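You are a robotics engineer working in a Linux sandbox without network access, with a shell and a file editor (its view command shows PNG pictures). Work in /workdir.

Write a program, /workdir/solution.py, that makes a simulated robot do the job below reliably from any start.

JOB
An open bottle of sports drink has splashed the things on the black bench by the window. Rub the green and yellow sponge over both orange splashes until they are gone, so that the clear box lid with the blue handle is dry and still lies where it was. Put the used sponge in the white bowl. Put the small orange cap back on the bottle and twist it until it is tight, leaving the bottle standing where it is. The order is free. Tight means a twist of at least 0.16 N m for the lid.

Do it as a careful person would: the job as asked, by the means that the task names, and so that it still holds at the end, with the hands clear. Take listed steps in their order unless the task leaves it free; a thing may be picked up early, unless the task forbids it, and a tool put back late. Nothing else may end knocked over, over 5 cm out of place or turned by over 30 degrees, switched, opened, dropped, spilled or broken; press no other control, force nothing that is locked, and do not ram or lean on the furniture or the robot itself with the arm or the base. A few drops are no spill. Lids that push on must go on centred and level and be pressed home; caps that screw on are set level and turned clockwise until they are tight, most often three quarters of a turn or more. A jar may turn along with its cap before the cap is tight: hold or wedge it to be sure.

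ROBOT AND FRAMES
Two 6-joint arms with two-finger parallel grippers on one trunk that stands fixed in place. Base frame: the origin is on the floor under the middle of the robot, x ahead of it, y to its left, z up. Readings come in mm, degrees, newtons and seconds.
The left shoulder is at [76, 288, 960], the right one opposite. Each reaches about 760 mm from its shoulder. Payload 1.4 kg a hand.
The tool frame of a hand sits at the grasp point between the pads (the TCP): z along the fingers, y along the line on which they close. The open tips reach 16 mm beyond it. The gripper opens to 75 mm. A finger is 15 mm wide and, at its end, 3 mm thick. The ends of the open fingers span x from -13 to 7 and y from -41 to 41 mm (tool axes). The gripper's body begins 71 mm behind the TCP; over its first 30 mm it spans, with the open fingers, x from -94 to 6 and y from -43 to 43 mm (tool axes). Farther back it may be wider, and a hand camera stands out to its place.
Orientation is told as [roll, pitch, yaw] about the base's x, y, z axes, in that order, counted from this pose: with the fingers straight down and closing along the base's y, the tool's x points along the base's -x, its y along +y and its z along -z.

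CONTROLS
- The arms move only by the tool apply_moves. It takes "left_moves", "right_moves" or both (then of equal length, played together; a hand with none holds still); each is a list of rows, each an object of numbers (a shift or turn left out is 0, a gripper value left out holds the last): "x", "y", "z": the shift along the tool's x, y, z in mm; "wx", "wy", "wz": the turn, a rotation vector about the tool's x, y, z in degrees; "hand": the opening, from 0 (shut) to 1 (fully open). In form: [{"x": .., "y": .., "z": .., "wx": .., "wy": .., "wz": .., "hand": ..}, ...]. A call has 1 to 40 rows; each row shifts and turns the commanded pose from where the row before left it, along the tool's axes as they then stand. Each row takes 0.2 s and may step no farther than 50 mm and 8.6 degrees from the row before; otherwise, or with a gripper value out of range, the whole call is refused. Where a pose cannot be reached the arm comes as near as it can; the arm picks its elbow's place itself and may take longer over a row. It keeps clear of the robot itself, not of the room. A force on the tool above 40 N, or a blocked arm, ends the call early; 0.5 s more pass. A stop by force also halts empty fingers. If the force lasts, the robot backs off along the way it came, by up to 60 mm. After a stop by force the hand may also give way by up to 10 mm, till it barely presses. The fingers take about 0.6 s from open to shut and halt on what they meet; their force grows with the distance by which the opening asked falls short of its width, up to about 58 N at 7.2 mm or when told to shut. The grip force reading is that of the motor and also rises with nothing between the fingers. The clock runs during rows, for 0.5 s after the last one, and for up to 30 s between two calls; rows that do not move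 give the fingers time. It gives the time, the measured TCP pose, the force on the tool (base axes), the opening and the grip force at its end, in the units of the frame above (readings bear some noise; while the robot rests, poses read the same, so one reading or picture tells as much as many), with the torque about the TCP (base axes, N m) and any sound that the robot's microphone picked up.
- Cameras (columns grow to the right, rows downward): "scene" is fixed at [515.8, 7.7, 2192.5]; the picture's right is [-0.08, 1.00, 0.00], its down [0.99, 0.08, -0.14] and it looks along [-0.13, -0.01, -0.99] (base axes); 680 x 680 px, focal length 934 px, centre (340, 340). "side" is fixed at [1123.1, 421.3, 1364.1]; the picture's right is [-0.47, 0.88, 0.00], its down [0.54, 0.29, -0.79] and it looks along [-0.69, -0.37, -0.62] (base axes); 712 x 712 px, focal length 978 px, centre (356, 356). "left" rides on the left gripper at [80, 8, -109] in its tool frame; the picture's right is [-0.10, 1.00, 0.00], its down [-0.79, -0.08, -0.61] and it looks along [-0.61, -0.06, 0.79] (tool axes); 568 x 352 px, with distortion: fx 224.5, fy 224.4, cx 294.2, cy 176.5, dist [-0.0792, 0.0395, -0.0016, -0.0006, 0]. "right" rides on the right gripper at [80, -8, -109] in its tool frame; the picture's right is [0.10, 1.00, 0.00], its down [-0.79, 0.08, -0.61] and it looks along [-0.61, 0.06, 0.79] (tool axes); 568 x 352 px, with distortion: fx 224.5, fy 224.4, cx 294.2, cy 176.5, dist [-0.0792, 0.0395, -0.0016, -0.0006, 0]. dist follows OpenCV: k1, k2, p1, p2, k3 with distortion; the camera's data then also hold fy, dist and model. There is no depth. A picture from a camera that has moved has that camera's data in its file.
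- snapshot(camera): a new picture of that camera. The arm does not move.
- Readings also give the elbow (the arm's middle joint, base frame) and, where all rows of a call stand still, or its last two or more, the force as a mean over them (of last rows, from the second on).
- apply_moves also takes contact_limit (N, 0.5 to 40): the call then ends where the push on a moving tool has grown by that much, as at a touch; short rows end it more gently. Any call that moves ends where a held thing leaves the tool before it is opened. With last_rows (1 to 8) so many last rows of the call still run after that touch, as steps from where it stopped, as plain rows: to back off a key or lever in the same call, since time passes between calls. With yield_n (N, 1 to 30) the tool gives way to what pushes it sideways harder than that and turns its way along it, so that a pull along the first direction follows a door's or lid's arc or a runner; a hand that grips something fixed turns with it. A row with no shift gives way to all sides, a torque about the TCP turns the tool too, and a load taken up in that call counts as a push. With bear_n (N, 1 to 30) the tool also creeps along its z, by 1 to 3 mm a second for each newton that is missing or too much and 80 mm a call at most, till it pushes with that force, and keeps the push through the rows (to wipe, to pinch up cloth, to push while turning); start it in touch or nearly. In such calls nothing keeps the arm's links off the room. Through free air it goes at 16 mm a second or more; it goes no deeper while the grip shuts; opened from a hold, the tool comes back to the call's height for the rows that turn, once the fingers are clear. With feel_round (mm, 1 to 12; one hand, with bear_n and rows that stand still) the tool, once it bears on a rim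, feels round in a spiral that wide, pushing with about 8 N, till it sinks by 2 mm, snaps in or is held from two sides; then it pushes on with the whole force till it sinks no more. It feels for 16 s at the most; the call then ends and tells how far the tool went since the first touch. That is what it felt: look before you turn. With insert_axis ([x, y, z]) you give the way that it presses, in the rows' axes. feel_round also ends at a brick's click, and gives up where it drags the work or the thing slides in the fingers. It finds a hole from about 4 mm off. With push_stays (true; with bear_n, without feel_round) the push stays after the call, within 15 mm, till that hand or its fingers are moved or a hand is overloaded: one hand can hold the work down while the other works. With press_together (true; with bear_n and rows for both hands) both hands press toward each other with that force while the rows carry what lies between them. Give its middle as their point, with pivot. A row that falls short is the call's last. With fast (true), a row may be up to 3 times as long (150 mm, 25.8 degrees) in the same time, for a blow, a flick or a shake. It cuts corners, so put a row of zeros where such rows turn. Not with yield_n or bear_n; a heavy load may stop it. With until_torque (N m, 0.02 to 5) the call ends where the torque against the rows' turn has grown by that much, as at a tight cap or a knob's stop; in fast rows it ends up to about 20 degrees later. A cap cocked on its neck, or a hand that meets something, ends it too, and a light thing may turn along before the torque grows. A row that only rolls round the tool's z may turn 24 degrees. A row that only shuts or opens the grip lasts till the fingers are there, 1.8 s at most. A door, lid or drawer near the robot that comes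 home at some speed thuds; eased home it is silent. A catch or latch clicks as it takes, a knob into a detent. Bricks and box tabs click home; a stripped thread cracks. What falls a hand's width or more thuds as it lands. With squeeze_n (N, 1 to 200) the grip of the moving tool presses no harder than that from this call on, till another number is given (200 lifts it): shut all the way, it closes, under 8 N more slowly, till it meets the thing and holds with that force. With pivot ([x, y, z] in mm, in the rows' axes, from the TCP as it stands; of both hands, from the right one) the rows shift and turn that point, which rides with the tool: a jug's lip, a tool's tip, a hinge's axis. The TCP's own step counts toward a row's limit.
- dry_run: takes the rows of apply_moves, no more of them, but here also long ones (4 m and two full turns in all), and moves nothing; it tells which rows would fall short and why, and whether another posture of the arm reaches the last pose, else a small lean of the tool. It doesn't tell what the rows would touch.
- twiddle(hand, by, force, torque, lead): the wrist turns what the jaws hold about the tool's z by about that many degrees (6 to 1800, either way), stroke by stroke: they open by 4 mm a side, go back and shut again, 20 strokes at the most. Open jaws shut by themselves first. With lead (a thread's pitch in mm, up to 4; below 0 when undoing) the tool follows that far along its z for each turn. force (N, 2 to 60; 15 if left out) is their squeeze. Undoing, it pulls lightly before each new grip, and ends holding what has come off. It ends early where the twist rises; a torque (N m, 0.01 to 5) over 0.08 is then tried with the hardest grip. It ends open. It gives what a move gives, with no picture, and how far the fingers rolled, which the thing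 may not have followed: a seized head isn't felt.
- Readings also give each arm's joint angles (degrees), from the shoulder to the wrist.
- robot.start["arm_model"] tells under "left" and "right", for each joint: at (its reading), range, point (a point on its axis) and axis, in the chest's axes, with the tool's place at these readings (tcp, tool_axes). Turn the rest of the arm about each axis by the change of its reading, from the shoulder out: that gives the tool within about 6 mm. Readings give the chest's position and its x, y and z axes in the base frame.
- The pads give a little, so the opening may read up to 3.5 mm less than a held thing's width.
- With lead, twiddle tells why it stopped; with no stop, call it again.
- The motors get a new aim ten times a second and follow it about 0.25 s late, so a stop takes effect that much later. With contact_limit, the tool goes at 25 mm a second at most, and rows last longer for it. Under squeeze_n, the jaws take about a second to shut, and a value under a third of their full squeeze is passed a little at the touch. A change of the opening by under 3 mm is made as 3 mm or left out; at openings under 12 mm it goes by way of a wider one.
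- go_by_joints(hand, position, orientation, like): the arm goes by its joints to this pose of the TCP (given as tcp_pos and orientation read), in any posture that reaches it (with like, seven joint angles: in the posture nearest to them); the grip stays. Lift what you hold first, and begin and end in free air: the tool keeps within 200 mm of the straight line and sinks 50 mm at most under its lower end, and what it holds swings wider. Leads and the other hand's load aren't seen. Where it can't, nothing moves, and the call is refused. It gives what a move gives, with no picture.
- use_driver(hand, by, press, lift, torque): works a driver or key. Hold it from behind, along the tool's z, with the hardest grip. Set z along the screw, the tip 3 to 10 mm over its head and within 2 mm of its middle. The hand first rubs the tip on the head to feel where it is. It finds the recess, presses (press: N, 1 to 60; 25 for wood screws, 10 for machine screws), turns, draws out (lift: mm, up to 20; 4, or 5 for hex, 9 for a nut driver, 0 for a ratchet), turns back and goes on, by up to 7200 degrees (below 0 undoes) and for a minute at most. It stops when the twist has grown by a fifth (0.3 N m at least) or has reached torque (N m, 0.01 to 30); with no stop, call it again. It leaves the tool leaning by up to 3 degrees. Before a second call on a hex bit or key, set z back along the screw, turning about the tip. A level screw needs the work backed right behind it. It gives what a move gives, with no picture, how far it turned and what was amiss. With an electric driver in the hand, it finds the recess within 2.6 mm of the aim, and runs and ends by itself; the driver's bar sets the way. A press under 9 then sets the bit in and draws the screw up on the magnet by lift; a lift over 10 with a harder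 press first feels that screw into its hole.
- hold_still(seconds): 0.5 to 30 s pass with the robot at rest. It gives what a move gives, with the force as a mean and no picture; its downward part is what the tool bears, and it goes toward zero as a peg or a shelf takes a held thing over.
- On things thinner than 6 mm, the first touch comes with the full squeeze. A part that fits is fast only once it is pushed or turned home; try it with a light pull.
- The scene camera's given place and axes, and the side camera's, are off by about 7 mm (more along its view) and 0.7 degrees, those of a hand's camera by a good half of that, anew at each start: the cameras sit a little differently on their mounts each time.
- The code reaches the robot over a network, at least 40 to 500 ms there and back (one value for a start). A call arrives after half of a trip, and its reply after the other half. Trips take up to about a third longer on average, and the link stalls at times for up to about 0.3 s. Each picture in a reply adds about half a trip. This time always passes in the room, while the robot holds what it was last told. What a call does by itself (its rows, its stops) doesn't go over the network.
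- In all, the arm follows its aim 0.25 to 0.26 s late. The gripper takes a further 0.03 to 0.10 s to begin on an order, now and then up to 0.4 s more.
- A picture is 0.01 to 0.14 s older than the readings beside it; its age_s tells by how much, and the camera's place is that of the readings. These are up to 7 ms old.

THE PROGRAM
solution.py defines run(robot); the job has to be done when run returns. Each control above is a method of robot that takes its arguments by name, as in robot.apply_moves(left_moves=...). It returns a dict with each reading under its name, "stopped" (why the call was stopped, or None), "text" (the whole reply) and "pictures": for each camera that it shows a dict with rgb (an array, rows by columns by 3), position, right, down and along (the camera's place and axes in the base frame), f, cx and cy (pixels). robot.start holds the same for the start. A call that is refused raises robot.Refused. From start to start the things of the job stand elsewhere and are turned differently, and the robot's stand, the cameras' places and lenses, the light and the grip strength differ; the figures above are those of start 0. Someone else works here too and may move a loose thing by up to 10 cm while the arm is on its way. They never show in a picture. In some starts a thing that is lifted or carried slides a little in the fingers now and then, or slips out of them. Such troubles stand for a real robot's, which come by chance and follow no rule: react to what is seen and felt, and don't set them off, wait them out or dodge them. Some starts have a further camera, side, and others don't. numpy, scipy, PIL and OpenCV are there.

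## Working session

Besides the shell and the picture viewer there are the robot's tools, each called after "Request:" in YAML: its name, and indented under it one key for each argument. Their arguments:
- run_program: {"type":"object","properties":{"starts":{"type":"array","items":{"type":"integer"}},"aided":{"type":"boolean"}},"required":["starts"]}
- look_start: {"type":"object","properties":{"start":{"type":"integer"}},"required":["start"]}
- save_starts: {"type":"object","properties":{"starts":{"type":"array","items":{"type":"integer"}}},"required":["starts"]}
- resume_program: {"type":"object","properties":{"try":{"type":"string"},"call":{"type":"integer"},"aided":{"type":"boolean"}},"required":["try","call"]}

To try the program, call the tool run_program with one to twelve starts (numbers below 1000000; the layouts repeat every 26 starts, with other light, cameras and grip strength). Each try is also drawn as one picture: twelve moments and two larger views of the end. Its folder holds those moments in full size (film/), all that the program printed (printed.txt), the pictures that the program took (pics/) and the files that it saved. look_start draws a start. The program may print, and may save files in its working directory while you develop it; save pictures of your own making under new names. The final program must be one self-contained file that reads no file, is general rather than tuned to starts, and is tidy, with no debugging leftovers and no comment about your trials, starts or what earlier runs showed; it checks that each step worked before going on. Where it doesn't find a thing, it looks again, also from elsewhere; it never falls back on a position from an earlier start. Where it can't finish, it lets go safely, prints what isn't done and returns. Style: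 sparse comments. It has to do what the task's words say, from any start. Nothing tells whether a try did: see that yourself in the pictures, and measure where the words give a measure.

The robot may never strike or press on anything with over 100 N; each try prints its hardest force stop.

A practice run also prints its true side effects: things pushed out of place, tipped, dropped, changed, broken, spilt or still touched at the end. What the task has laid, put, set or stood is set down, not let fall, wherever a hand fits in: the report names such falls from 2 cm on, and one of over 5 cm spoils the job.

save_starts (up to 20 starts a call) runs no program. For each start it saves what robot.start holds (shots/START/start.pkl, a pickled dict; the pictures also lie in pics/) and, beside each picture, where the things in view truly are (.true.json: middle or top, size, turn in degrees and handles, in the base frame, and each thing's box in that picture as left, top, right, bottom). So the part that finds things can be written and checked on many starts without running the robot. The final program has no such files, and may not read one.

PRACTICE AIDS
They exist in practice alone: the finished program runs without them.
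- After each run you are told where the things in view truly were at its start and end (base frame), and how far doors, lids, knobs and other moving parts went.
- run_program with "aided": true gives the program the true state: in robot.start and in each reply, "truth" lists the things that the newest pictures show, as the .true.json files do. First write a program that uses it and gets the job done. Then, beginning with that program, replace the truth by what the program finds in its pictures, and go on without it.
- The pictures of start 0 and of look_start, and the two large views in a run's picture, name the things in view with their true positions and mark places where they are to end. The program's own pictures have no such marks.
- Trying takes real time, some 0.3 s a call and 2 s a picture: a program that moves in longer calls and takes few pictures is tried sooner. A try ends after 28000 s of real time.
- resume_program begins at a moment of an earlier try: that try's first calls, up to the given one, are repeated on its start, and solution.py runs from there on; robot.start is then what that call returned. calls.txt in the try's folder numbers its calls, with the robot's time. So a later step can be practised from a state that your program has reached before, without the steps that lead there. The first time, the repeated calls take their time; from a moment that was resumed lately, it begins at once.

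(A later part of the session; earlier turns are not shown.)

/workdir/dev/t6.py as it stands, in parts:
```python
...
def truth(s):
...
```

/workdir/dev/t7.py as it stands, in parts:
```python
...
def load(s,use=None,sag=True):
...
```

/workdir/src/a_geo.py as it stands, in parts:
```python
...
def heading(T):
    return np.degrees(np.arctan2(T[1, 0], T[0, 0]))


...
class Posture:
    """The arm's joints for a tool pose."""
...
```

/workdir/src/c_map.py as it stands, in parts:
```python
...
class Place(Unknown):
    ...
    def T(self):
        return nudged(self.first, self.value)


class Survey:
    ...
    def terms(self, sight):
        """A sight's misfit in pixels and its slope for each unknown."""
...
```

```bash
cd /workdir; ls; ls src dev runs; wc -l src/* dev/*
```

```text
dev
pics
runs
shots
solution.py
src
start0
dev:
base.py
cal.pkl
cal.py
cal2.py
e1.py
e2.py
kin.py
m0.png
m1.png
mont.py
sum.py
t1.py
t2.py
t3.py
t4.py
t5.py
t6.py
t7.py
t8.py
tip.py
tip2.py
vis.py

runs:
003_start0
004_start16
004_start19
004_start24
004_start7

src:
a_geo.py
b_vis.py
c_map.py
    103 src/a_geo.py
    221 src/b_vis.py
    104 src/c_map.py
     35 dev/base.py
     76 dev/cal.pkl
     71 dev/cal.py
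     16 dev/cal2.py
     24 dev/e1.py
     26 dev/e2.py
     30 dev/kin.py
  10526 dev/m0.png
  12887 dev/m1.png
     13 dev/mont.py
      9 dev/sum.py
     24 dev/t1.py
     27 dev/t2.py
     13 dev/t3.py
     12 dev/t4.py
     17 dev/t5.py
     32 dev/t6.py
     45 dev/t7.py
      5 dev/t8.py
     38 dev/tip.py
     31 dev/tip2.py
     53 dev/vis.py
  24438 total
```

```bash
cd /workdir; cat src/a_geo.py src/b_vis.py
```

```text
import cv2
import numpy as np
from scipy.ndimage import gaussian_filter1d, map_coordinates
from scipy.spatial.transform import Rotation

# Lengths in mm, angles in degrees, forces in N; a pose is a 4x4 matrix in the base frame.
BENCH = 440.0
UP = np.array([0.0, 0.0, 1.0])
FINGERS_DOWN = np.diag([-1.0, 1.0, -1.0])
ARM_ROOT = {"left": np.array([60.0, 300.0, 960.0]), "right": np.array([60.0, -300.0, 960.0])}
UPPER_ARM, FOREARM, WRIST_LINK, SHOULDER_OFFSET = 264.0, 252.2, 73.9, 20.0
WRIST_IN_TOOL = np.array([-44.0, 0.0, -166.4])
FULL_OPENING = 75.0


def unit(v):
    return v / (np.linalg.norm(v, axis=-1, keepdims=True) + 1e-12)


def wrap(angle, period=360.0):
    return (angle + period / 2) % period - period / 2


def rot(vector):
    return Rotation.from_rotvec(np.asarray(vector, float), degrees=True).as_matrix()


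def rotvec(matrix):
    return Rotation.from_matrix(matrix).as_rotvec(degrees=True)


def pose(position=(0, 0, 0), matrix=None):
    T = np.eye(4)
    T[:3, 3] = position
    if matrix is not None:
        T[:3, :3] = matrix
    return T


def inverse(T):
    return pose(-T[:3, :3].T @ T[:3, 3], T[:3, :3].T)


def apply(T, points):
    return np.asarray(points, float) @ T[:3, :3].T + T[:3, 3]


def shifted(T, shift):
    return pose(T[:3, 3] + shift, T[:3, :3])


def nudged(T, twist):
    """T turned about its own origin by twist[:3] and shifted by twist[3:], in base axes."""
    return pose(T[:3, 3] + twist[3:], rot(twist[:3]) @ T[:3, :3])


def twist_between(A, B):
    return np.r_[rotvec(B[:3, :3] @ A[:3, :3].T), B[:3, 3] - A[:3, 3]]


def heading(T):
    return np.degrees(np.arctan2(T[1, 0], T[0, 0]))


def lean(yaw, tilt):
    """Tool axes with the fingers leaning by tilt from straight down toward the bearing yaw."""
    return rot([0, 0, yaw]) @ rot([0, -tilt, 0]) @ FINGERS_DOWN


class Posture:
    """The arm's joints for a tool pose."""

    def __init__(self, hand, T):
        x, _, z = T[:3, :3].T
        root, wrist = ARM_ROOT[hand], apply(T, WRIST_IN_TOOL)
        out = unit((wrist - root) * [1, 1, 0])
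        side = np.array([-out[1], out[0], 0.0])
        link = unit(z - (z @ side) * side)
        shoulder, knuckle = root + SHOULDER_OFFSET * out, wrist - WRIST_LINK * link
        span = knuckle - shoulder
        self.stretch = np.linalg.norm(span)
        cosine = (self.stretch ** 2 - UPPER_ARM ** 2 - FOREARM ** 2) / (2 * UPPER_ARM * FOREARM)
        bend = np.arccos(np.clip(cosine, -1, 1))
        rise = np.arctan2(span[2], span @ out) + np.arctan2(
            FOREARM * np.sin(bend), UPPER_ARM + FOREARM * np.cos(bend))
        elbow = shoulder + UPPER_ARM * (np.cos(rise) * out + np.sin(rise) * UP)
        swing = np.cross(side, link)
        pitch = np.arctan2(link @ out, link[2]) % (2 * np.pi)
        self.joints = np.degrees([
            np.arctan2(out[1], out[0]), np.pi / 2 - rise, bend, pitch - np.pi / 2 + rise - bend,
            np.arcsin(z @ side), np.arctan2(x @ np.cross(z, swing), x @ swing)]) + [0, 0, 13.7, -13.7, 0, 0]
        self.axes = np.array([UP, side, side, side, -swing, z])
        self.points = np.array([root, shoulder, elbow, knuckle, wrist, wrist])
        self.tcp = T[:3, 3]

    def jacobian(self):
        return np.vstack([self.axes.T, np.radians(np.cross(self.axes, self.tcp - self.points)).T])

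    def reachable(self, stretch=508.0, roll=110.0):
        q = np.abs(self.joints)
        return self.stretch < stretch and q[2] < 165 and q[3] < 82 and q[4] < 75 and q[5] < roll


def circle(radius, z, n=48):
    a = (np.arange(n) + 0.5) * 2 * np.pi / n
    return np.c_[radius * np.cos(a), radius * np.sin(a), np.full(n, float(z))]


def turned(*profile):
    return np.vstack([circle(radius, z) for radius, z in profile])


def slab(length, width, corner, *heights):
    c = turned(*[(corner, z) for z in heights])
    return c + np.sign(c) * [length / 2 - corner, width / 2 - corner, 0]


def finger_end(side, opening):
    corners = np.array([[4.3, 0, 15.8], [4.3, 2.6, 15.8], [-8, 0, 15.8], [-8, 2.6, 15.8],
                        [4.6, 0, 2], [4.6, 6.0, 2], [-12, 0, 2], [-12, 6.0, 2]])
    return (corners + [0, opening / 2, 0]) * [1, side, 1]


def finger_hull(side, opening):
    corners = np.array([[6, 0, -71], [6, 28, -71], [-80, 0, -71], [-80, 28, -71]])
    return np.vstack([finger_end(side, opening), (corners + [0, opening / 2, 0]) * [1, side, 1]])


CAP_HEIGHT, CAP_RADIUS = 13.0, 15.8
RING_HEIGHT, BOTTLE_HEIGHT, BOTTLE_RADIUS = 196.0, 213.0, 32.0
SPONGE_SIZE = np.array([90.0, 60.0, 32.0])
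BOWL_RADIUS, BOWL_HEIGHT = 84.0, 46.0
LID_HEIGHT = 13.0

# For each thing: the convex parts whose outlines show, as (colour, points, samples).
PARTS = {
    "bowl": [("white", turned((BOWL_RADIUS, BOWL_HEIGHT), (76, 30), (66, 15), (46, 0)), 60)],
    "sponge": [("green", slab(90, 60, 6, 26, 32), 48)],
    "cap": [("orange", turned((CAP_RADIUS, 0), (CAP_RADIUS, 11.8), (CAP_RADIUS - 1.2, CAP_HEIGHT)), 40)],
    "bottle": [("orange", turned((16, RING_HEIGHT - 1.5), (16, RING_HEIGHT + 1.5)), 40)],
    "lid": [("blue", slab(55, 110, 1, 15, 21) + [3, 0, 0], 40), ("grey", slab(212, 336, 34, 0, 10), 60)],
}
TURNS = {"sponge": np.arange(0, 180, 10), "lid": np.arange(0, 360, 10)}


def stencil(name, x, y):
    """How the thing looks from above: (height, colour, picture)."""
    r = np.hypot(x, y)
    if name == "bowl":
        return BOWL_HEIGHT, "white", r < BOWL_RADIUS
    if name == "sponge":
        return SPONGE_SIZE[2], "green", (abs(x) < 45) & (abs(y) < 30)
    if name == "cap":
        return CAP_HEIGHT / 2, "orange", r < CAP_RADIUS
    if name == "bottle":
        return RING_HEIGHT, "orange", np.exp(-((r - 14.8) / 2.2) ** 2)
    return 20.0, "blue", (abs(x - 3) < 27.5) & (abs(y) < 55) & ((x > 16) | (abs(y) > 41))


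STENCIL_SIZE = {"bowl": (100, 4.0), "sponge": (66, 3.0), "cap": (27, 1.5), "bottle": (23, 1.0), "lid": (72, 3.0)}


class View:
    """A picture; T is the camera's pose, and for a hand camera `reading` is the tool's as read."""

    def __init__(self, name, picture, reading=None, opening=None):
        self.name, self.reading, self.opening = name, reading, opening
        self.rgb = np.asarray(picture["rgb"], np.float32)
        self.size = np.array(self.rgb.shape[1::-1])
        u, _, vt = np.linalg.svd(np.array([picture["right"], picture["down"], picture["along"]], float).T)
        self.given = self.T = pose(picture["position"], u @ vt)
        self.f = float(picture["f"])
        self.K = np.array([[self.f, 0, picture["cx"] - 0.5], [0, picture.get("fy", self.f), picture["cy"] - 0.5],
                           [0, 0, 1]])
        self.dist = np.array(picture.get("dist", np.zeros(5)), float)
        self.clear = np.ones(self.rgb.shape[:2], np.uint8)
        r, g, b = cv2.GaussianBlur(self.rgb, (0, 0), 0.6).transpose(2, 0, 1)
        self.colour = {"white": np.minimum(np.minimum(r, g), b), "green": np.minimum(g - r, g - b), "blue": b - r,
                       "orange": r - g, "grey": (r + g + b) / 3, "dark": -r}

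    def project(self, points):
        C = apply(inverse(self.T), points)
        depth = np.maximum(C[..., 2], 1e-3)
        x, y = C[..., 0] / depth, C[..., 1] / depth
        r = np.minimum(x * x + y * y, 6.0)
        k1, k2, p1, p2, k3 = self.dist
        gain = 1 + r * (k1 + r * (k2 + r * k3))
        xy = np.stack([x * gain + 2 * p1 * x * y + p2 * (r + 2 * x * x),
                       y * gain + p1 * (r + 2 * y * y) + 2 * p2 * x * y], -1)
        return np.clip(xy * np.diag(self.K)[:2] + self.K[:2, 2], -1e4, 1e4)

    def rays(self, pixels):
        """Directions in the camera's own axes."""
        xy = cv2.undistortPointsIter(np.asarray(pixels, float).reshape(-1, 1, 2), self.K, self.dist, None, None,
                                     (3, 30, 1e-6)).reshape(-1, 2)
        return unit(np.c_[xy, np.ones(len(xy))])

    def sees(self, points):
        uv = self.project(points)
        return map_coordinates(self.clear, [uv[..., 1], uv[..., 0]], order=0) > 0

    def hide(self, points, margin=3):
        """Mark the pixels behind a convex body as blocked."""
        rim = self.outline(points, 60)[0]
        if len(rim):
            blocked = np.zeros_like(self.clear)
            cv2.fillPoly(blocked, [np.round(self.project(rim)).astype(np.int32)], 1)
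            self.clear &= 1 - cv2.dilate(blocked, np.ones((2 * margin + 1,) * 2, np.uint8))

    def sample(self, image, points):
        uv = self.project(points).astype(np.float32)
        return cv2.remap(image, uv[..., 0], uv[..., 1], cv2.INTER_LINEAR)

    def outline(self, points, count):
        """Points spread along the silhouette of a convex body, and its outward normals in the picture."""
        C = apply(inverse(self.T), points)
        points, C = points[C[:, 2] > 10], C[C[:, 2] > 10]
        if len(points) < 4:
            return np.zeros((0, 3)), np.zeros((0, 2))
        xy = (C[:, :2] / C[:, 2:]).astype(np.float32)
        hull = cv2.convexHull(xy, returnPoints=False)[:, 0]
        hull = np.r_[hull, hull[0]]
        length = np.r_[0, np.cumsum(np.linalg.norm(np.diff(xy[hull], axis=0), axis=1))]
        at = (np.arange(count) + 0.5) / count * length[-1]
        k = np.searchsorted(length, at) - 1
        a, b = points[hull[k]], points[hull[k + 1]]
        rim = a + ((at - length[k]) / (length[k + 1] - length[k]))[:, None] * (b - a)
        along = unit(self.project(rim + 0.01 * (b - a)) - self.project(rim))
        return rim, np.c_[along[:, 1], -along[:, 0]]

    def edges(self, colour, rim, normals, reach):
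        """For each rim point the steepest fall of the colour near it, as a plane through the camera."""
        uv, steps = self.project(rim), np.arange(-reach - 2, reach + 2.01, 0.25)
        line = uv[:, None] + steps[None, :, None] * normals[:, None]
        where = [line[..., 1], line[..., 0]]
        visible = map_coordinates(self.clear, where, order=0).all(1)
        profile = map_coordinates(self.colour[colour], where, order=1, mode="nearest")
        fall = -4 * gaussian_filter1d(profile, 3, axis=1, order=1, mode="nearest")
        k, i = np.argmax(fall[:, 8:-8], 1) + 8, np.arange(len(uv))
        a, b, c = fall[i, k - 1], fall[i, k], fall[i, k + 1]
        typical = np.percentile(b[visible], 75) if visible.any() else 0
        found = visible & (b > max(2.0, 0.3 * typical)) & (b >= a) & (b >= c)
        edge = uv + (steps[k] + 0.125 * (a - c) / np.minimum(a - 2 * b + c, -1e-9))[:, None] * normals
        edge[~found] = self.size / 2
        ray = self.rays(edge)
        plane = unit(np.cross(ray, self.rays(edge + normals[:, ::-1] * [-1, 1]) - ray))
        outward = self.rays(edge + normals) - ray
        return plane / ((plane * outward).sum(1, keepdims=True) + 1e-12), found, visible


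class Sight:
    """Edges of one thing in one view: its own points, and the planes in which they were seen."""

    def __init__(self, view, parts, T, reach, keep=None):
        self.view, self.parts, self.keep = view, parts, keep
        points, planes, self.visible, self.total = [np.zeros((0, 3))], [np.zeros((0, 3))], 0, 0
        for colour, body, count in parts:
            rim, normals = view.outline(apply(T, body), count)
            if keep is not None and len(rim):
                wanted = keep(rim)
                rim, normals = rim[wanted], normals[wanted]
            self.total += len(rim)
            if len(rim):
                plane, found, visible = view.edges(colour, rim, normals, reach)
                points.append(apply(inverse(T), rim[found]))
                planes.append(plane[found])
                self.visible += visible.sum()
        self.points, self.planes = np.vstack(points), np.vstack(planes)

    def misfit(self, T):
        """Pixels by which the outline at T lies outside the edges, and their slope for a twist of T."""
        points = apply(T, self.points)
        ray = points - self.view.T[:3, 3]
        slope = self.planes @ self.view.T[:3, :3].T / np.linalg.norm(ray, axis=1, keepdims=True)
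        return (slope * ray).sum(1), np.c_[np.radians(np.cross(points - T[:3, 3], slope)), slope]


def match(view, parts, T, spread, reaches=(6, 4, 2.5, 2, 1.5), keep=None):
    """Fit a thing's pose to its edges; spread is how far each part of the twist may be off."""
    twist, prior = np.zeros(6), np.diag(1 / np.maximum(spread, 1e-3) ** 2)
    for reach in reaches:
        sight = Sight(view, parts, nudged(T, twist), reach, keep)
        for _ in range(4):
            error, slope = sight.misfit(nudged(T, twist))
            weight = 1 / (1 + (error / max(0.5, reach / 3)) ** 2) / 0.7 ** 2
            twist = twist - np.linalg.solve(slope.T * weight @ slope + prior,
                                            slope.T @ (weight * error) + prior @ twist)
    sight.T = nudged(T, twist)
    sight.good = int((abs(sight.misfit(sight.T)[0]) < 0.9).sum())
    sight.quality = sight.good / max(sight.visible, 0.4 * sight.total, 1)
    return sight


def candidates(view, name, zone, count=3):
    """Places where a thing's stencil matches the picture spread out at the thing's height."""
    half, step = STENCIL_SIZE[name]
    height, colour, _ = stencil(name, 0.0, 0.0)
    x0, x1, y0, y1 = zone
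    X, Y = np.meshgrid(np.arange(x0 - half, x1 + half, step), np.arange(y0 - half, y1 + half, step), indexing="ij")
    grid = np.stack([X, Y, np.full_like(X, BENCH + height)], -1)
    tone = view.colour[colour] if colour == "white" else view.colour[colour] / (view.colour["grey"] + 30) * 150
    plan = view.sample(np.maximum(tone, 0) * view.clear, grid)
    offsets = np.arange(-int(half / step), int(half / step) + 1) * step
    x, y = np.meshgrid(offsets, offsets, indexing="ij")
    turns = TURNS.get(name, [0])
    scores = []
    for turn in turns:
        c, s = np.cos(np.radians(turn)), np.sin(np.radians(turn))
        shape = stencil(name, c * x + s * y, c * y - s * x)[2].astype(np.float32)
        shape -= shape.mean()
        contrast = cv2.matchTemplate(plan, shape, cv2.TM_CCORR) / (shape ** 2).sum()
        likeness = np.maximum(cv2.matchTemplate(plan, shape, cv2.TM_CCOEFF_NORMED), 0)
        scores.append(likeness * np.clip(contrast / 25, 0, 1))
    score, best = np.max(scores, 0), np.argmax(scores, 0)
    found = []
    for _ in range(count):
        i, j = np.unravel_index(np.argmax(score), score.shape)
        if score[i, j] > 0.3:
            place = [X[i, j] - offsets[0], Y[i, j] - offsets[0], BENCH]
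            found.append((float(score[i, j]), pose(place, rot([0, 0, turns[best[i, j]]]))))
        cv2.circle(score, (int(j), int(i)), int(half / step), 0, -1)
    return found
```

```bash
cd /workdir; cat src/c_map.py dev/base.py dev/e2.py dev/t7.py dev/t6.py dev/t8.py
```

```text
class Unknown:
    """Some numbers to be estimated, with the spread that they are expected to have about zero."""

    def __init__(self, spread):
        self.spread = np.array(spread, float)
        self.value = np.zeros(len(self.spread))


class Place(Unknown):
    """Where a thing stands for as long as nobody moves it."""

    def __init__(self, T):
        super().__init__([0.01, 0.01, 30, 100, 100, 0.4])
        self.first = pose([T[0, 3], T[1, 3], BENCH], rot([0, 0, heading(T)]))

    @property
    def T(self):
        return nudged(self.first, self.value)


class Survey:
    """Bundle adjustment of the things' places, the joints' zero errors and the cameras' mounts."""

    def __init__(self):
        self.joints = {hand: Unknown([1.0, 1.5, 2.5, 3.5, 2.0, 3.0, 0.7, 0.7, 0.7]) for hand in ARM_ROOT}
        self.mounts = {hand: Unknown([0.3, 0.3, 0.3, 3.5, 3.0, 4.0]) for hand in ARM_ROOT}
        self.mounts["scene"] = Unknown([0.5, 0.5, 0.5, 5, 5, 10])
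        self.places, self.sights, self.views = {}, [], []

    @staticmethod
    def error_slope(hand, reading):
        """How the tool's true pose follows the joints' zero errors and their sag under the arm's weight."""
        posture = Posture(hand, reading)
        J = posture.jacobian()
        out = np.cross(posture.axes[1], UP)
        overhang = (apply(reading, [-44, 0, -110]) - posture.points[1:4]) @ out
        return np.c_[J, J[:, 1:4] * (overhang - [400, 200, 0]) / 200]

    def true_pose(self, hand, reading):
        return nudged(reading, self.error_slope(hand, reading) @ self.joints[hand].value)

    def add_view(self, view):
        if view.reading is None:
            view.slack = Unknown([0.01] * 6)
        else:
            view.slack = Unknown([0.15, 0.15, 0.15, 0.8, 0.8, 0.8])
            view.slope = self.error_slope(view.name, view.reading)
        self.views.append(view)
        self.aim(view)

    def aim(self, view):
        mount = self.mounts[view.name].value
        view.T = view.given @ pose(mount[3:], rot(mount[:3]))
        if view.reading is not None:
            view.tool = nudged(view.reading, view.slope @ self.joints[view.name].value + view.slack.value)
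            view.T = view.tool @ inverse(view.reading) @ view.T

    def add_sight(self, sight, place):
        """place None stands for the fingers of the view's own hand."""
        sight.place, sight.blur = place, Unknown([0.3])
        self.sights.append(sight)

    def terms(self, sight):
        """A sight's misfit in pixels and its slope for each unknown."""
        view = sight.view
        T = view.tool if sight.place is None else sight.place.T
        error, slope = sight.misfit(T)

        def about(point):
            return np.c_[slope[:, :3] + np.radians(np.cross(T[:3, 3] - point, slope[:, 3:])), slope[:, 3:]]

        camera_axes = np.kron(np.eye(2), view.T[:3, :3])
        slopes = [(self.mounts[view.name], -about(view.T[:3, 3]) @ camera_axes),
                  (sight.blur, np.ones((len(error), 1)))]
        if sight.place is not None:
            slopes.append((sight.place, slope))
            if view.reading is not None:
                by_tool = -about(view.tool[:3, 3])
                slopes += [(view.slack, by_tool), (self.joints[view.name], by_tool @ view.slope)]
        return error + sight.blur.value, slopes

    def solve(self, tolerances=(3, 1.5, 0.7, 0.7)):
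        for tolerance in tolerances:
            terms = [self.terms(sight) for sight in self.sights]
            unknowns = list(dict.fromkeys(unknown for _, slopes in terms for unknown, _ in slopes))
            if not unknowns:
                return
            ends = np.cumsum([len(unknown.value) for unknown in unknowns])
            index = {unknown: np.arange(end - len(unknown.value), end) for unknown, end in zip(unknowns, ends)}
            prior = 1 / np.concatenate([unknown.spread for unknown in unknowns]) ** 2
            normal, pull = np.diag(prior), prior * np.concatenate([unknown.value for unknown in unknowns])
            for error, slopes in terms:
                at = np.concatenate([index[unknown] for unknown, _ in slopes])
                slope = np.hstack([part for _, part in slopes])
                weight = 1 / (1 + (error / tolerance) ** 2) / 0.8 ** 2
                normal[np.ix_(at, at)] += slope.T * weight @ slope
                pull[at] += slope.T @ (weight * error)
            step = np.linalg.solve(normal, pull)
            for unknown in unknowns:
                unknown.value = unknown.value - step[index[unknown]]
            for view in self.views:
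                self.aim(view)


import numpy as np, cv2, pickle, time
from scipy.spatial.transform import Rotation as Rot
DOWN=np.diag([-1.,1,-1])
def ori2R(o): return Rot.from_euler('xyz',o,degrees=True).as_matrix()@DOWN
def R2ori(R): return Rot.from_matrix(R@DOWN).as_euler('xyz',degrees=True)
def pose(yaw,tilt): return Rot.from_euler('ZY',[yaw,-tilt],degrees=True).as_matrix()@DOWN
def rows_between(p0,R0,p1,R1,step=30,turn=7):
    w=Rot.from_matrix(R0.T@R1).as_rotvec(degrees=True)
    n=int(max(1,np.ceil(np.linalg.norm(p1-p0)/step),np.ceil(np.linalg.norm(w)/turn)))
    rows=[];R=R0
    for i in range(n):
        d=R.T@(p1-p0)/n
        rows.append(dict(x=float(d[0]),y=float(d[1]),z=float(d[2]),wx=float(w[0]/n),wy=float(w[1]/n),wz=float(w[2]/n)))
        R=R@Rot.from_rotvec(w/n,degrees=True).as_matrix()
    return rows
class Bot:
    def __init__(s,robot):
        s.robot=robot; s.r=robot.start; s.log=[]; s.truth={}; s.note(s.r,'start')
    def note(s,r,tag):
        for t in r.get('truth',[]) or []: s.truth[t['name']]=t
        s.log.append((tag,{k:v for k,v in r.items()}))
        return r
    def P(s,h): return np.array(s.r[h+'_tcp_pos']),ori2R(s.r[h+'_orientation'])
    def show(s,h,tag=''):
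        r=s.r
        print(tag,'t',r['time'],h,r[h+'_tcp_pos'],r[h+'_orientation'],'F',r[h+'_contact_force'],'T',r[h+'_wrist_torque'],'op',r[h+'_opening'],r[h+'_grasp_force'],'stop',r['stopped'],list(r.get('pictures',{})))
    def rows(s,h,rows,tag='',**k):
        s.r=s.note(s.robot.apply_moves(**{h+'_moves':rows},**k),tag); s.show(h,tag); return s.r
    def go(s,h,p,R,tag='',step=30,hand=None,**k):
        p0,R0=s.P(h); rows=rows_between(p0,R0,np.array(p,float),R,step)
        if hand is not None: rows[0]['hand']=hand
        return s.rows(h,rows,tag+f' ->{np.round(p,1)} {np.round(R2ori(R),1)}',**k)
    def snap(s,c,tag=''):
        r=s.note(s.robot.snapshot(camera=c),tag); return r
    def save(s): pickle.dump(s.log,open('log.pkl','wb'))
def run(robot):
    b=Bot(robot)
    rng=np.random.default_rng(1)
    cmd={h:b.P(h) for h in('left','right')}
    def go(h,p,R,tag='',hand=None):
        rows=rows_between(*cmd[h],np.array(p,float),R)
        if hand is not None: rows[0]['hand']=hand; rows+= [{}]*3
        cmd[h]=(np.array(p,float),R)
        b.r=b.note(robot.apply_moves(**{h+'_moves':rows}),('go',h,cmd[h])); b.show(h,f'{np.round(p)}')
    def snap(h): b.snap(h,('snap',h))
    go('left',[330,330,850],pose(0,0))
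    go('right',[430,-250,830],pose(0,25))
    for o in (1,.7,.45,.2,0):
        go('right',[430,-250,830],pose(0,25),hand=o); snap('right')
    go('right',[430,-250,830],pose(0,25),hand=1)
    for p,y,t in [([400,-150,800],0,0),([400,-150,800],60,0),([400,-150,800],100,0),([400,-150,800],-50,0),([400,-150,800],0,-20),([400,-150,800],0,20),
                  ([420,-250,700],0,0),([420,-250,700],50,15),([420,-250,700],-50,0),([380,-60,700],30,0),([480,0,700],0,0),([480,30,560],10,15),([450,50,560],60,15),([450,0,750],0,0),([330,-330,850],0,0)]:
        go('right',p,pose(y,t)); snap('right')
    go('left',[430,250,830],pose(0,25))
    for o in (1,.7,.45,.2,0):
        go('left',[430,250,830],pose(0,25),hand=o); snap('left')
    go('left',[430,250,830],pose(0,25),hand=1)
    for p,y,t in [([400,150,800],0,0),([400,150,800],-60,0),([400,150,800],50,0),([400,150,800],0,-20),([420,220,600],0,0),([420,220,600],-60,15),([420,220,600],50,15),([450,100,550],0,20),([450,100,550],-50,30),([330,330,850],0,0)]:
        go('left',p,pose(y,t)); snap('left')
    b.snap('scene',('snap','scene'))
    b.save()
from t6 import *
exec(open('/workdir/src/c_map.py').read())
def tips(S,v):
    parts=[('dark',finger_end(sd,v.opening),40) for sd in(-1,1)]
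    keep=lambda rim:(lambda P:(P[:,2]>4)&(P[:,0]>-6))(apply(inverse(v.tool),rim))
    return match(v,parts,v.tool,np.array([.01,.01,.01,4,4,4]),reaches=(8,6,4,2.5,2,1.5),keep=keep)
def load(s,use=None,sag=True):
    L=pickle.load(open(f'/workdir/runs/004_start{s}/log.pkl','rb')); S=Survey(); k=0; M={'left':[],'right':[]}
    if not sag:
        for u in S.joints.values(): u.spread[6:]=1e-3
    for tag,r in L:
        if tag[0]=='go': last=r
        if tag[0]=='snap':
            h=tag[1]; k+=1
            if h=='scene': v=View(h,r['pictures'][h])
            else:
                v=View(h,r['pictures'][h],read(last,h),last[h+'_opening']); m=inverse(v.reading)@v.given; M[h].append(np.r_[m[:3,3],rotvec(m[:3,:3])])
            v.k=k-1
            if use is not None and v.k not in use: continue
            S.add_view(v)
            if h!='scene' and abs(last[h+'_orientation'][1]+25)<1.5:
                if v.opening>10:
                    m=tips(S,v); S.add_sight(m,None); S.solve()
                continue
            if h!='scene':
                for sd in(-1,1): v.hide(apply(v.tool,finger_hull(sd,v.opening)),3)
            for n in PARTS:
                for sc,P in candidates(v,n,(260,700,-480,480),1):
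                    m=match(v,PARTS[n],P,np.array([2,2,8,10,10,10.]))
                    if sc*m.quality>.6 and (n not in S.places or np.linalg.norm(S.places[n].T[:2,3]-P[:2,3])<70):
                        if n not in S.places: S.places[n]=Place(m.T)
                        pl=S.places[n]; per={'sponge':180,'lid':360}.get(n)
                        d=heading(m.T)-heading(pl.T); 
                        if per: d-=wrap(d,per)
                        m.points=m.points@rot([0,0,d]).T; m.name=n
                        S.add_sight(m,pl)
            S.solve()
    return S,M
if __name__=='__main__':
  for s in (24,19,16,7):
    t0=time.time(); S,M=load(s); T=truth(s)
    print(s,'t',round(time.time()-t0,1),'mount sd',np.round(np.std(M['right'],0),2),np.round(np.mean(M['right'],0),2))
    for h in('right','left'): print('  ',h,np.round(S.joints[h].value,1),np.round(S.mounts[h].value,1),'slack rms',np.round(np.sqrt(np.mean([v.slack.value**2 for v in S.views if v.name==h and any(x.view is v and x.place for x in S.sights)],0)),2))
    print('  ',{n:np.round(np.r_[p.T[:2,3]-T[n],p.value[5]],1).tolist() for n,p in S.places.items()},round(heading(S.places['lid'].T),1))
    print('  ',{n:(len(X),round(np.median(np.abs(np.concatenate([S.terms(x)[0] for x in X]))),2),round(np.mean([x.blur.value for x in X]),2)) for n in list(PARTS)+[None] for X in [[x for x in S.sights if getattr(x,'name',None)==n]] if X})
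import pickle,json,sys,time
exec(open('/workdir/src/a_geo.py').read()+open('/workdir/src/b_vis.py').read())
np.set_printoptions(linewidth=200,suppress=True)
def read(r,h): return pose(r[h+'_tcp_pos'],Rotation.from_euler('xyz',r[h+'_orientation'],degrees=True).as_matrix()@FINGERS_DOWN)
LIDS={}
def truth(s):
    th={}
    for ss in (s%26,s%26+26):
      if ss<40:
        for c in('scene','left','right','side'):
            for t in json.load(open(f'/workdir/shots/{ss}/pics/000_{c}.true.json'))['things']: th[t['name']]=t
    T={k:np.array(th[n]['centre'][:2]) for k,n in dict(bowl='plastic bowl',sponge='sponge',bottle='orange sports drink bottle',cap='lid',lid='box lid').items() if n in th}
    if 'cap' not in T: T['cap']=T['lid']+[60,-530] if 'lid' in T else np.array({18:[530,-200],20:[580,-200]}[s%26])
    T['lid']=T['cap']-[60,-530]
    return T
if __name__=='__main__':
  t0=time.time()
  for s in range(0,40,3):
    d=pickle.load(open(f'/workdir/shots/{s}/start.pkl','rb')); T=truth(s)
    for c in('scene','right','left'):
        v=View(c,d['pictures'][c])
        if c!='scene':
            R=read(d,c)
            for sd in(-1,1): v.hide(apply(R,finger_hull(sd,75)),6)
        out=f'{s} {c:5s}'
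        for n in PARTS:
            C=candidates(v,n,(260,700,-480,480),2); out+=f' | {n}'
            for sc,P in C:
                m=match(v,PARTS[n],P,np.array([2,2,8,10,10,10.]))
                out+=' %s%.2f/%.2f'%('' if np.linalg.norm(P[:2,3]-T[n])<45 else 'X',sc,m.quality)
        print(out)
  print(time.time()-t0)
from t7 import *
S,M=load(19)
for v in S.views:
    X=[x for x in S.sights if x.view is v and x.place]
    if X and v.reading is not None: print(v.k,v.name,np.round(v.reading[:3,3]),np.round(Posture(v.name,v.reading).joints),np.round(v.slack.value,1),[(x.name[:3],len(x.points),round(float(np.median(abs(S.terms(x)[0]))),1)) for x in X])
```

```bash
cd /workdir/dev; cat > t9.py <<'EOF'
from t7 import *
for s in (24,19,16,7):
    t0=time.time(); S,M=load(s,use=[k for k in range(36) if k not in (15,16,17)]); T=truth(s)
    print(s,'t',round(time.time()-t0,1))
    for h in('right','left'): print('  ',h,np.round(S.joints[h].value,1),np.round(S.mounts[h].value,1),'slack rms',np.round(np.sqrt(np.mean([v.slack.value**2 for v in S.views if v.name==h and any(x.view is v and x.place for x in S.sights)],0)),2))
    print('  ',{n:np.round(np.r_[p.T[:2,3]-T[n],p.value[5]],1).tolist() for n,p in S.places.items()},round(heading(S.places['lid'].T),1), np.round(S.mounts['scene'].value,1))
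    if s==19:
      for v in S.views:
        X=[x for x in S.sights if x.view is v and x.place]
        if X and v.reading is not None: print(v.k,v.name,np.round(v.reading[:3,3]),np.round(Posture(v.name,v.reading).joints),round(Posture(v.name,v.reading).stretch),np.round(v.slack.value,1),[(x.name[:3],len(x.points),round(float(np.median(abs(S.terms(x)[0]))),1)) for x in X])
EOF
python t9.py
```

```text
24 t 5.3
   right [ 2.6 -1.2  3.  -4.3 -1.4 -0.6  0.4 -0.1  0.5] [-0.3  0.   0.3  3.4  1.8 -6.9] slack rms [0.15 0.13 0.15 0.75 0.62 0.41]
   left [ 1.7 -0.   1.4  1.  -0.6 -1.4  0.4 -0.   0.9] [-0.5 -0.3  0.  -1.  -3.2 -0.4] slack rms [0.14 0.1  0.12 0.55 1.02 0.83]
   {'bowl': [-7.8, 9.7, -0.5], 'sponge': [-12.4, 9.9, 0.0], 'cap': [-5.6, 13.0, 0.5], 'bottle': [0.7, 11.0, 0.1], 'lid': [-17.0, 7.4, -0.0]} 1.3 [ 0.   0.1 -1.5  4.4 -3.9 13.9]
19 t 5.3
   right [ 2.1 -0.8  2.6 -3.5 -1.1  0.6  0.4 -0.   0.2] [-0.4 -0.4 -0.   2.4 -0.2  0.9] slack rms [0.11 0.1  0.12 0.6  0.65 0.41]
   left [ 1.1  0.1  1.3  1.4 -0.7  1.6  0.4 -0.1  0.7] [-0.2  0.   0.1 -1.8 -2.9 -0.3] slack rms [0.09 0.11 0.14 0.52 0.81 0.65]
   {'bowl': [-10.6, 7.8, 0.1], 'sponge': [-15.5, 8.7, -0.1], 'cap': [-9.5, 13.0, 0.2], 'bottle': [-2.1, 9.8, 0.3], 'lid': [-19.3, 7.2, -0.4]} 1.3 [-0.3 -0.3 -0.6  5.1  0.9 13.3]
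5 right [ 400. -151.  803.] [21. 40. 93. 47. -0. 21.] 398 [-0.1 -0.1 -0.1  0.1 -0.5  0.1] [('bow', 47, 0.1), ('spo', 48, 0.2), ('cap', 40, 0.2), ('bot', 37, 0.2), ('lid', 70, 0.2)]
6 right [ 398. -152.  796.] [ 27.  40.  93.  47.  -0. -32.] 397 [-0.  -0.  -0.1  0.1 -0.1  0.4] [('bow', 60, 0.1), ('spo', 48, 0.2), ('cap', 40, 0.1)]
7 right [ 400. -151.  798.] [ 30.  36. 101.  44.  -0. -70.] 375 [ 0.  -0.1 -0.1  0.3  0.2  0.1] [('bow', 60, 0.1), ('cap', 31, 0.1)]
8 right [ 398. -149.  796.] [ 18.  36. 100.  45.  -0.  67.] 377 [ 0.1  0.   0.   0.1  0.4 -0.4] [('cap', 40, 0.1), ('bot', 30, 0.1)]
9 right [ 401. -151.  802.] [19. 59. 63. 76.  6. 18.] 469 [ 0.  -0.2 -0.2  0.  -0.6 -0.1] [('bow', 57, 0.1), ('spo', 44, 0.2), ('cap', 40, 0.1), ('bot', 35, 0.3), ('lid', 78, 0.3)]
10 right [ 400. -150.  798.] [ 25.  27. 115.  20.  -8.  23.] 327 [-0.  -0.1 -0.1  0.4 -0.2 -0.1] [('spo', 48, 0.3), ('cap', 40, 0.1)]
11 right [ 421. -248.  702.] [ 7. 52. 97. 31. -0.  7.] 387 [ 0.1  0.   0.1 -0.6  0.6 -0.1] [('bow', 45, 0.1), ('spo', 48, 0.2), ('cap', 40, 0.1)]
12 right [ 418. -251.  697.] [  8.  44. 114.  11.   9. -41.] 330 [-0.1 -0.  -0.   0.1  0.1 -0.6] [('bow', 55, 0.2), ('cap', 40, 0.1)]
13 right [ 421. -248.  703.] [  3.  50. 103.  28.   0.  52.] 369 [ 0.2  0.   0.  -0.6  1.8 -0.7] [('cap', 40, 0.1), ('bot', 36, 0.4)]
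14 right [381. -60. 704.] [36. 58. 83. 38.  0.  6.] 424 [-0.1 -0.2 -0.   1.2 -0.6  0.6] [('bow', 57, 0.1), ('spo', 32, 0.2), ('cap', 40, 0.1)]
18 right [430. -14. 741.] [35. 70. 50. 61.  0. 30.] 490 [-0.1  0.1  0.2 -1.3 -0.4  0. ] [('bow', 36, 0.1), ('spo', 48, 0.2), ('cap', 37, 0.2), ('lid', 83, 0.2)]
19 right [ 342. -352.  848.] [ -8.  20. 113.  48.  -1. -13.] 335 [ 0.2  0.1  0.1 -0.2 -0.   0.6] [('bow', 60, 0.2), ('spo', 48, 0.2), ('cap', 40, 0.1), ('bot', 40, 0.3)]
25 left [399. 151. 802.] [-21.  39.  93.  47.   0. -21.] 398 [ 0.2 -0.1  0.1  0.1  0.1  0.4] [('bow', 60, 0.2), ('spo', 48, 0.1), ('cap', 35, 0.1), ('lid', 89, 0.2)]
26 left [399. 152. 797.] [-27.  40.  93.  47.  -0.  32.] 397 [ 0.1  0.1  0.1 -0.4 -0.4 -0.6] [('bow', 49, 0.2), ('spo', 48, 0.1), ('cap', 40, 0.2)]
27 left [398. 150. 796.] [-18.  36. 100.  44.   0. -67.] 375 [-0.   0.2 -0.2 -0.9 -0.5 -0.6] [('spo', 48, 0.2), ('lid', 83, 0.2)]
28 left [402. 152. 802.] [-19.  59.  63.  76.  -6. -18.] 469 [ 0.1 -0.2  0.2  0.7  0.4 -0.6] [('bow', 56, 0.2), ('spo', 48, 0.1), ('cap', 33, 0.1)]
29 left [424. 216. 603.] [-12.  70.  88.  22.  -0. -12.] 412 [-0.1 -0.1 -0.1 -0.6  0.2  1.3] [('spo', 35, 0.2), ('cap', 40, 0.1), ('lid', 72, 0.1)]
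30 left [415. 221. 595.] [-13.  65. 107.  -1. -11.  46.] 355 [ 0.1  0.  -0.1 -0.  -0.4 -0.3] [('spo', 48, 0.2), ('cap', 40, 0.1)]
31 left [417. 219. 598.] [-13.  64. 106.   3.  13. -62.] 358 [-0.1  0.1  0.2 -0.1 -0.1 -0.4] [('spo', 37, 0.3), ('lid', 73, 0.2)]
32 left [453. 100. 554.] [-28.  78.  86.  -2.   9. -27.] 417 [-0.  -0.  -0.1  0.8  2.   0.5] [('spo', 48, 0.2), ('cap', 40, 0.1)]
33 left [444. 101. 543.] [-25.  78.  96. -21. -12.  22.] 387 [ 0.   0.  -0.   0.5 -1.1 -0.5] [('spo', 47, 0.2)]
34 left [328. 328. 845.] [  5.  17. 117.  47.  -0.   6.] 321 [-0.1 -0.2 -0.1  0.3 -0.7  0.8] [('bow', 56, 0.2), ('spo', 40, 0.2), ('cap', 37, 0.1), ('lid', 88, 0.1)]
16 t 5.0
   right [ 0.2 -0.3  2.1  0.6 -1.2  0.2  0.2  0.4  0.7] [ 0.2  0.1  0.1 -0.9 -1.7  9. ] slack rms [0.1  0.09 0.12 0.63 0.66 0.5 ]
   left [-1.  -0.1  1.2  0.3 -0.2  0.1  0.3 -0.1  1. ] [-0.5  0.1  0.1  1.3 -3.7  1.1] slack rms [0.12 0.09 0.11 0.33 0.57 0.82]
   {'bowl': [-17.0, -3.1, -0.4], 'sponge': [-15.1, -4.2, 0.4], 'cap': [-19.8, -2.5, 0.2], 'bottle': [-18.4, -1.0, 0.1], 'lid': [-12.2, -6.1, -0.2]} -0.6 [-0.8 -0.4  1.1 -1.2  7.5  6.9]
7 t 4.8
   right [ 1.6 -0.5  2.4  0.4 -3.5 -1.7  0.1  0.   0.3] [-0.2 -0.1  0.1 -0.2  2.9 -3.4] slack rms [0.12 0.13 0.11 0.75 0.88 0.32]
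   left [-1.1 -0.4  2.3 -0.8 -0.9  4.5  0.4 -0.1  0.7] [ 0.2  0.2  0.3  3.  -0.4 -4.8] slack rms [0.16 0.08 0.13 0.73 0.94 0.99]
   {'bowl': [-18.5, -3.2, -1.0], 'sponge': [-17.2, -4.4, 0.8], 'cap': [-20.8, -2.1, 0.1], 'bottle': [-17.4, -1.3, 0.5], 'lid': [-14.5, -6.8, -0.5]} -0.6 [-0.4  0.9  0.2 11.4  3.5  4.1]
```

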